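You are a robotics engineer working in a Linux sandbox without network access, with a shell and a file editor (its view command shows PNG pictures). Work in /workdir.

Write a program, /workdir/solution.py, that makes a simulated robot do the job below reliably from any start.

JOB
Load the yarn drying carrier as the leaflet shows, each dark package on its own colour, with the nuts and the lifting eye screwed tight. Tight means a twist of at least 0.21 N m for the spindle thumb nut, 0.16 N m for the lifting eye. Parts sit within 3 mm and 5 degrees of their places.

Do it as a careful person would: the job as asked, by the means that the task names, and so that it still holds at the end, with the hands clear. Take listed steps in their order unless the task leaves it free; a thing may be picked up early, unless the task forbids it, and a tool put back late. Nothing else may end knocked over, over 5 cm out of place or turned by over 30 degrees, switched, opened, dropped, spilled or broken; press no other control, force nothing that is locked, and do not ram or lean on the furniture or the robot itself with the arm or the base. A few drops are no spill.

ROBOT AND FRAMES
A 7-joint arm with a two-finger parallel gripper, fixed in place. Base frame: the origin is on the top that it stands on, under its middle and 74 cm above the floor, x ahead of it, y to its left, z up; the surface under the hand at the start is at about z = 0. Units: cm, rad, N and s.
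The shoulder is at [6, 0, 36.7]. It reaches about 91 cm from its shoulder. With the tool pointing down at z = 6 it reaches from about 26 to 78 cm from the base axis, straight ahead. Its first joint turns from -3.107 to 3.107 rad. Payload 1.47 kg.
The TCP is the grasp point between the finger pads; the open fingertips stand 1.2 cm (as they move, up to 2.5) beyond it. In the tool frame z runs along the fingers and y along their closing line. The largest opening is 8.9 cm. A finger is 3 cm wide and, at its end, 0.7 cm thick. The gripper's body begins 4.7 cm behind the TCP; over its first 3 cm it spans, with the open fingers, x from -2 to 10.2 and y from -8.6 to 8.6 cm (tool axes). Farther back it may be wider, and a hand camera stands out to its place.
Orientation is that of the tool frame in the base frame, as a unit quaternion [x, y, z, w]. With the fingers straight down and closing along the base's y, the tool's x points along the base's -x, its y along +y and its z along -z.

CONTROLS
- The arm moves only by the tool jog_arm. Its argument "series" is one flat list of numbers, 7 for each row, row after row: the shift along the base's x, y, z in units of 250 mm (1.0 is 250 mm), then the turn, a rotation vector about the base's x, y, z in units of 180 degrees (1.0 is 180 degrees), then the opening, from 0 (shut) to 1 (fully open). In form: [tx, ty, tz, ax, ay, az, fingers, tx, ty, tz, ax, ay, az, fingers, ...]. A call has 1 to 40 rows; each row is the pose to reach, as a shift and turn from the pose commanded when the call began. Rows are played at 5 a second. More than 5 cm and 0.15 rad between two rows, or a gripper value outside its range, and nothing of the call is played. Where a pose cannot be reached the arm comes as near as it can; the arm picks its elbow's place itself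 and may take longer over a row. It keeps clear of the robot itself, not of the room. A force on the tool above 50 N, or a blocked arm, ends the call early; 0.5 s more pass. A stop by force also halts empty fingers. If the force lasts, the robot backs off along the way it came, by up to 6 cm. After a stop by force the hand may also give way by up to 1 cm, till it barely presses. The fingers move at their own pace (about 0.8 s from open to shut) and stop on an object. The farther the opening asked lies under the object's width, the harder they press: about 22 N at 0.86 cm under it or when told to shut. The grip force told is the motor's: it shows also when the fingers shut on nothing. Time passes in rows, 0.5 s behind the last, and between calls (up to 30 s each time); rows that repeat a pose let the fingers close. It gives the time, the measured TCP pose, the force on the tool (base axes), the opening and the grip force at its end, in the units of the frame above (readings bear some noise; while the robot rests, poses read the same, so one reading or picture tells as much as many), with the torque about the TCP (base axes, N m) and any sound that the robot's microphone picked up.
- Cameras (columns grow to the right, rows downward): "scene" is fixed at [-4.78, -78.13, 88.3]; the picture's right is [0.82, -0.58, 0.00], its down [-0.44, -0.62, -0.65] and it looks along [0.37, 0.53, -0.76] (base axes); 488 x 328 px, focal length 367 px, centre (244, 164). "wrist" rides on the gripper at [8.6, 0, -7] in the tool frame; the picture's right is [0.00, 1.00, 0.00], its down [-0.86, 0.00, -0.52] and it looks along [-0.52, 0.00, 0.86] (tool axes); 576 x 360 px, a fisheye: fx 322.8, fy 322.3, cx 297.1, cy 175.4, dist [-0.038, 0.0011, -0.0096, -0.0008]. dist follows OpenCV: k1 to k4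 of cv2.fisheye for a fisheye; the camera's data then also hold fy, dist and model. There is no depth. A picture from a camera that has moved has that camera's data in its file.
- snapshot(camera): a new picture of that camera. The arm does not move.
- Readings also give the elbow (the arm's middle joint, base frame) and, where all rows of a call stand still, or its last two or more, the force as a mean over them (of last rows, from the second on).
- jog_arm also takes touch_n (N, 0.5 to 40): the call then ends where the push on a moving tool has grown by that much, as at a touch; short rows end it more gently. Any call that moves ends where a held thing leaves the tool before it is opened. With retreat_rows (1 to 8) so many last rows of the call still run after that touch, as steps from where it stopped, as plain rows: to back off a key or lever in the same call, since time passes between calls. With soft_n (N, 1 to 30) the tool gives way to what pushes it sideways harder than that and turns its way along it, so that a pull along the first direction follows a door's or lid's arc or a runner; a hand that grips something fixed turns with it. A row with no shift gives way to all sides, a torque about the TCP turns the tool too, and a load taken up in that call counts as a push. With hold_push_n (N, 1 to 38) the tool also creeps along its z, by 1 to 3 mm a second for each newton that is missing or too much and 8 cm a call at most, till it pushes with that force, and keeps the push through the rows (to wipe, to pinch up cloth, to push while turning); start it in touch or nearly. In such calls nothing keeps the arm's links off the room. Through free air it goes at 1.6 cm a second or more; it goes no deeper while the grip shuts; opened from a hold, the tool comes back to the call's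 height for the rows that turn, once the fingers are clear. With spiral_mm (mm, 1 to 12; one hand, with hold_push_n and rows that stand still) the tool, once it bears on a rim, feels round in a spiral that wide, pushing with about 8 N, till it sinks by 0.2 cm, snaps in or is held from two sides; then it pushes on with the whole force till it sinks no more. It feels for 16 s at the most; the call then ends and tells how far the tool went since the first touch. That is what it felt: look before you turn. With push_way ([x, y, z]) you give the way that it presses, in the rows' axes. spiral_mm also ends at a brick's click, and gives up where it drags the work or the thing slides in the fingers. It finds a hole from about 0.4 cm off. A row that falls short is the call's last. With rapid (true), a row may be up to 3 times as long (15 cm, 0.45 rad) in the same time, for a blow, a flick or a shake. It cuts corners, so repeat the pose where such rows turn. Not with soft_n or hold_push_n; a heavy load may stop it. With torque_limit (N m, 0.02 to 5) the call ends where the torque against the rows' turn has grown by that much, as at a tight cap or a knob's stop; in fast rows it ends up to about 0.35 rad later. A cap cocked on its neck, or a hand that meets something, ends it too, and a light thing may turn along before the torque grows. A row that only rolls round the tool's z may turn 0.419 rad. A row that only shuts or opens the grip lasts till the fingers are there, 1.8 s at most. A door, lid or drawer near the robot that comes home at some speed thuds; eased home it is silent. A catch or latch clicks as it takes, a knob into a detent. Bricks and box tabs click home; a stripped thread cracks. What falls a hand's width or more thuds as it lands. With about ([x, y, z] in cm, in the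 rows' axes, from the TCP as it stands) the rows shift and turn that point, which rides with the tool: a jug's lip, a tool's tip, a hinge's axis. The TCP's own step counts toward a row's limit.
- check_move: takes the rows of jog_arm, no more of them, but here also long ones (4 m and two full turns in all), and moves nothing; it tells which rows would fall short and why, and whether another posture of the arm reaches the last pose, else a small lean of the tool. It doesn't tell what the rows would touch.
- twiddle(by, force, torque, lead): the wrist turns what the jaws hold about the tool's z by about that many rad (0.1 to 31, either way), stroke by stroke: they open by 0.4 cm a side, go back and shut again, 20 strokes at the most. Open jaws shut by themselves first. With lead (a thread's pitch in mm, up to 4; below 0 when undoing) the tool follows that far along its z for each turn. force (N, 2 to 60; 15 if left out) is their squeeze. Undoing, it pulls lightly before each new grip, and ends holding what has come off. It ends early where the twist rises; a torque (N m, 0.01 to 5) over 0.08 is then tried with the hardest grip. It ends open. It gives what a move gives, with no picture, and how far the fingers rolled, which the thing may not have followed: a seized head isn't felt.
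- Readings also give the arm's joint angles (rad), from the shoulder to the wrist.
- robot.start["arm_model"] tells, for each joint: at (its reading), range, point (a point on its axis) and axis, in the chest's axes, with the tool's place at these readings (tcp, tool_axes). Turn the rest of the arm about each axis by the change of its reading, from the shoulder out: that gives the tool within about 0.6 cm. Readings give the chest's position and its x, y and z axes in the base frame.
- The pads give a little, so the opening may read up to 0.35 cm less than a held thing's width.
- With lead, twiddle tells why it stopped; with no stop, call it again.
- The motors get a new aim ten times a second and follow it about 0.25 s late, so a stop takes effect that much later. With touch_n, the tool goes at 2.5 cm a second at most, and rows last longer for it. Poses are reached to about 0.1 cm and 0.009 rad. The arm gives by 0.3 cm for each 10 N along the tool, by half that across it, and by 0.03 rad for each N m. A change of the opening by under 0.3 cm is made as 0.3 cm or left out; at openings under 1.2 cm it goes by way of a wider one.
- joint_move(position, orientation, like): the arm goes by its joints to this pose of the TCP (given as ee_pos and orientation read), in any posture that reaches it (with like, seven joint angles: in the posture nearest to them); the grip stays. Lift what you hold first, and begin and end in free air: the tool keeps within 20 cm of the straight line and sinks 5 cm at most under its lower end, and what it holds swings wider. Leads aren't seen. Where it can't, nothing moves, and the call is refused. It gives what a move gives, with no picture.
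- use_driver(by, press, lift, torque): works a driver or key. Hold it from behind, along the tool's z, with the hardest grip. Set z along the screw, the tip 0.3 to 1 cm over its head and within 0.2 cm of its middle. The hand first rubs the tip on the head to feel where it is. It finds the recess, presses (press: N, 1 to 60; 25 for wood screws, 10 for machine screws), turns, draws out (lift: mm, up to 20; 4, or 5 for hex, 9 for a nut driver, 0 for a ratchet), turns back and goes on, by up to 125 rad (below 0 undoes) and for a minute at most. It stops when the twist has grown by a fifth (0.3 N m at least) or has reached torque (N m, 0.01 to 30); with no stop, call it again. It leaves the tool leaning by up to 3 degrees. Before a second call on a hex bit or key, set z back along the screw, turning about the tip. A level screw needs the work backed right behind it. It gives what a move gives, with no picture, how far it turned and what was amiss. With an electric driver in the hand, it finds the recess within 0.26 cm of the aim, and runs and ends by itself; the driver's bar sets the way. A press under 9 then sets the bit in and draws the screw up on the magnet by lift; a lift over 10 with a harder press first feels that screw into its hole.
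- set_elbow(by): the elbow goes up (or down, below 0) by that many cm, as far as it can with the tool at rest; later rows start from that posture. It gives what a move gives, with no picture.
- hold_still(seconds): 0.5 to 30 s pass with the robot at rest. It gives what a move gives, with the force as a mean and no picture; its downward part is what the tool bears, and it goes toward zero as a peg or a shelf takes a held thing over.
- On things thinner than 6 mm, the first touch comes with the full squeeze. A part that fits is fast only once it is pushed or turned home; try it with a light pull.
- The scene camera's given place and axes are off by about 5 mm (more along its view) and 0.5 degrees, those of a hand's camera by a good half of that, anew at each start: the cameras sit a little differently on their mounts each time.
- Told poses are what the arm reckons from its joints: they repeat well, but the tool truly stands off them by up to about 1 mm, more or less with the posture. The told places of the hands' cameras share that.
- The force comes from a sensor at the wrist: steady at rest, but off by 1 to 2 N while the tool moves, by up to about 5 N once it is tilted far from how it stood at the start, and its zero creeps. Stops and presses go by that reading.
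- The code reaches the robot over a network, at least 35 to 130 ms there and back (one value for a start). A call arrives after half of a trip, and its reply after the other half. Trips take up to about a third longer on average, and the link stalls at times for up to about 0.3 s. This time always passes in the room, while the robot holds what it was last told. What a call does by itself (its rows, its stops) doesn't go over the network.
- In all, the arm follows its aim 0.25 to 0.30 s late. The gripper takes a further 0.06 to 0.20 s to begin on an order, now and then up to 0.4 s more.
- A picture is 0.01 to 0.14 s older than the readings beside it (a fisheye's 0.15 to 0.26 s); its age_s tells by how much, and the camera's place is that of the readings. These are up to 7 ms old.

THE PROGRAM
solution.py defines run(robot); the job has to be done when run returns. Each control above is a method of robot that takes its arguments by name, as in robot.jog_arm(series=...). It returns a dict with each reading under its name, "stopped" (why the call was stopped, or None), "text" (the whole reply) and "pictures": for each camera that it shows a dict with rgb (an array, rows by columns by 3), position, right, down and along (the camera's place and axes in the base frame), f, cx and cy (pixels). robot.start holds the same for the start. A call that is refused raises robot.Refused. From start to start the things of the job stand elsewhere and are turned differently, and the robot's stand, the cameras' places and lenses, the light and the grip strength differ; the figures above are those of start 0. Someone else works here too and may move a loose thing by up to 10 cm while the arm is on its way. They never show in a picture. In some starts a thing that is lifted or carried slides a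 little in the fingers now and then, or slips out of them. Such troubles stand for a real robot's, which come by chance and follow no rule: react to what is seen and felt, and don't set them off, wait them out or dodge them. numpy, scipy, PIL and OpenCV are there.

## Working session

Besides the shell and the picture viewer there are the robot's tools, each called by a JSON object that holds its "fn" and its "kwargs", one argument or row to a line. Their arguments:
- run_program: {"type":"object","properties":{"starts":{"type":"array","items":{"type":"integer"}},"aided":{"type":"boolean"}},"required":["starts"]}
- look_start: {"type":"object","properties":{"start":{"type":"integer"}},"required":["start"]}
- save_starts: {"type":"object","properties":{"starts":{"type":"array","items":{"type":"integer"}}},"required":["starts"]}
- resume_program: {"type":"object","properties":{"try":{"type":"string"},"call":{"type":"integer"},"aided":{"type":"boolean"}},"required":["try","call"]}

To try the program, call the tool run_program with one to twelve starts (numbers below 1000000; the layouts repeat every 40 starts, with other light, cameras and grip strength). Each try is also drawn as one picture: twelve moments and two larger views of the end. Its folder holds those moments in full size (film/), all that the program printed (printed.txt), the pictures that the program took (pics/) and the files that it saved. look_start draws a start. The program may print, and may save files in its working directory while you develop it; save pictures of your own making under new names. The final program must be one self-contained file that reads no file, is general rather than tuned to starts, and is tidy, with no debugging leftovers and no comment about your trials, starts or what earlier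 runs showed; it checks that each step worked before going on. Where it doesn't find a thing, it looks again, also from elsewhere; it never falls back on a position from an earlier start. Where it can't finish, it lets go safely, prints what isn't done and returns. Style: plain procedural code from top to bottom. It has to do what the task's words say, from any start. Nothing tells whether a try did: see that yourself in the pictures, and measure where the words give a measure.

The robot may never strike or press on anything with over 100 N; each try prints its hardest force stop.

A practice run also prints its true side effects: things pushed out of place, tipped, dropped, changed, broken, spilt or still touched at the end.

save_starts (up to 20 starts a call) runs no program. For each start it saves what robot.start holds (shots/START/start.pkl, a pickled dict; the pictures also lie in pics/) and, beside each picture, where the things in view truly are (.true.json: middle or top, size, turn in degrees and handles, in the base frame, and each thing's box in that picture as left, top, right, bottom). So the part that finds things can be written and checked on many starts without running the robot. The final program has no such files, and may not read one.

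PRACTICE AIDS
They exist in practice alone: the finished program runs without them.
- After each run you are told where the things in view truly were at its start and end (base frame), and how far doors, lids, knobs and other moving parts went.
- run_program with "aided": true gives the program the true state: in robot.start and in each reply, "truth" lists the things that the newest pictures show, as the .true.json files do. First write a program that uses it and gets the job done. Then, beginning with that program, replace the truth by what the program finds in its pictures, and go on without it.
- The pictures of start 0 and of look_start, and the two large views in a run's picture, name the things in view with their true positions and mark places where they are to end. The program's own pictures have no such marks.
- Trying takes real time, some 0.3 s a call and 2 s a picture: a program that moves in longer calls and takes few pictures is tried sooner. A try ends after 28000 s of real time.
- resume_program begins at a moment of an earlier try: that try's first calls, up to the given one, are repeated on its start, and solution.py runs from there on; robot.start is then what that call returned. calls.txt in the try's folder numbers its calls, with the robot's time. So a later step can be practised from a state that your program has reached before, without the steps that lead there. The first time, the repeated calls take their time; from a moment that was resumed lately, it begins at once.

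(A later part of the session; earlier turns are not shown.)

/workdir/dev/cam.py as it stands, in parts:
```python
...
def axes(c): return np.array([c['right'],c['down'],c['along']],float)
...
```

View /tmp/a.png

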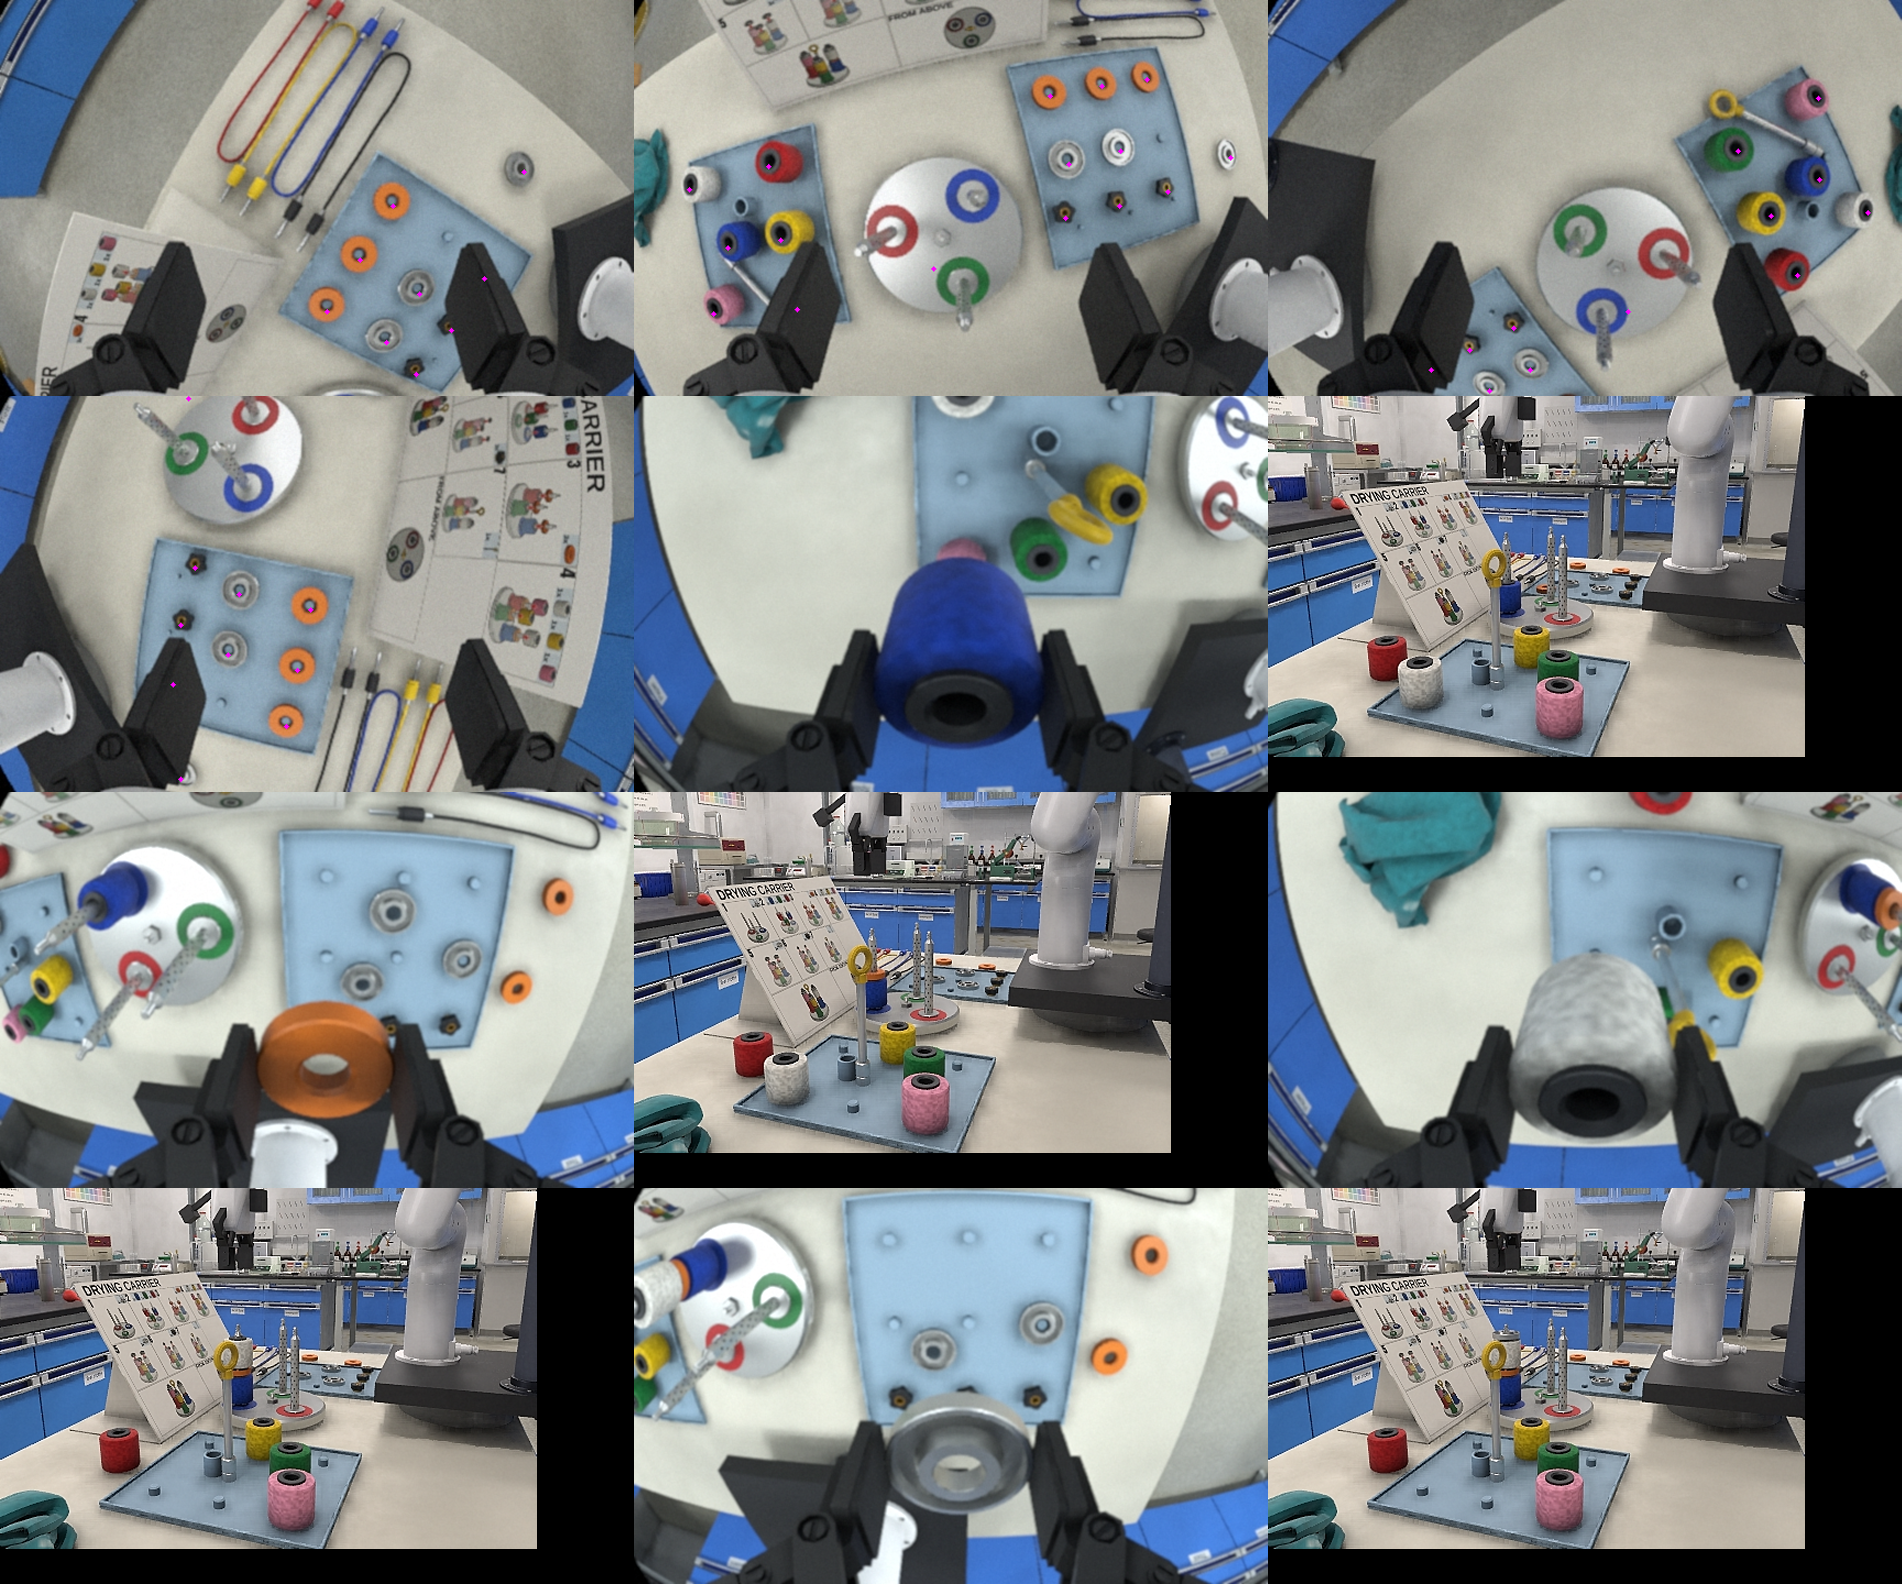

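```bash
cd /workdir; cat > /tmp/c.py <<'E'
import sys; sys.path.insert(0,'/workdir/dev')
from cam import *
from scipy.spatial.transform import Rotation as Rot
np.set_printoptions(precision=2,suppress=True,linewidth=200)
for n in (15,9):
  L=pickle.load(open(f'/workdir/runs/013_start{n}/log.pkl','rb'))
  for l in L: print(n,l['R'].T@(l['pic']['position']-l['p']),np.degrees(Rot.from_matrix(axes(l['pic'])@l['R']).as_rotvec()))
L=pickle.load(open('/workdir/runs/010_start33/log.pkl','rb'))
for l in L[:8]:
    R=Rot.from_quat(l['q']).as_matrix(); print(R.T@(l['pic']['position']-l['p']),np.degrees(Rot.from_matrix(axes(l['pic'])@R).as_rotvec()))
print({k:v for k,v in l['pic'].items() if k!='rgb'})
o=[]
for n in range(40):
    if n==5: continue
    s=pickle.load(open(f'/workdir/shots/{n}/start.pkl','rb')); R=Rot.from_quat(s['orientation']).as_matrix(); c=s['pictures']['wrist']
    o.append([*R.T@(np.array(c['position'])-s['ee_pos']),*np.degrees(Rot.from_matrix(axes(c)@R).as_rotvec())])
o=np.array(o); print(o.mean(0).round(3).tolist(),o.std(0))
E
python3 /tmp/c.py
```

```text
15 [ 8.68 -0.01 -6.95] [ 24.4   24.52 -87.54]
15 [ 8.71  0.04 -6.94] [ 24.28  24.44 -87.59]
15 [ 8.68  0.08 -6.96] [ 24.31  24.37 -87.6 ]
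15 [ 8.6   0.07 -7.02] [ 24.37  24.46 -87.54]
15 [ 8.62 -0.09 -6.98] [ 24.52  24.5  -87.56]
15 [ 8.53 -0.07 -7.02] [ 24.44  24.31 -87.44]
15 [ 8.55  0.   -7.03] [ 24.36  24.37 -87.52]
15 [ 8.57  0.05 -7.01] [ 24.46  24.37 -87.49]
9 [ 8.69 -0.01 -6.98] [ 24.31  24.45 -87.62]
9 [ 8.7   0.02 -6.96] [ 24.33  24.36 -87.73]
9 [ 8.65  0.06 -6.99] [ 24.38  24.25 -87.64]
9 [ 8.62  0.05 -7.  ] [ 24.55  24.33 -87.66]
9 [ 8.59 -0.07 -7.02] [ 24.36  24.49 -87.6 ]
9 [ 8.59 -0.04 -7.02] [ 24.52  24.45 -87.68]
9 [ 8.55  0.01 -7.04] [ 24.53  24.38 -87.75]
9 [ 8.58  0.05 -7.01] [ 24.6   24.32 -87.68]
[ 8.58 -0.04 -7.03] [ 24.21  24.43 -87.56]
[ 8.56  0.02 -7.01] [ 24.34  24.49 -87.62]
[ 8.56  0.02 -6.96] [ 24.38  24.61 -87.53]
[ 8.56  0.01 -6.98] [ 24.4   24.62 -87.52]
[ 8.68  0.06 -6.98] [ 24.49  24.34 -87.58]
[ 8.65  0.04 -7.  ] [ 24.53  24.31 -87.58]
[ 8.64  0.04 -7.01] [ 24.52  24.33 -87.56]
[ 8.66  0.04 -7.02] [ 24.49  24.33 -87.55]
{'position': array([31.18, 19.53, 27.23]), 'right': array([ 0.15,  0.99, -0.  ]), 'down': array([ 0.85, -0.13,  0.52]), 'along': array([ 0.51, -0.08, -0.86]), 'f': 322.8, 'cx': 297.1, 'cy': 175.4, 'fy': 322.3, 'dist': array([-0.04,  0.  , -0.01, -0.  ]), 'model': 'fisheye', 'age_s': 0.224}
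[8.635, -0.013, -6.99, 24.412, 24.408, -87.575] [0.06 0.06 0.02 0.08 0.08 0.06]
```

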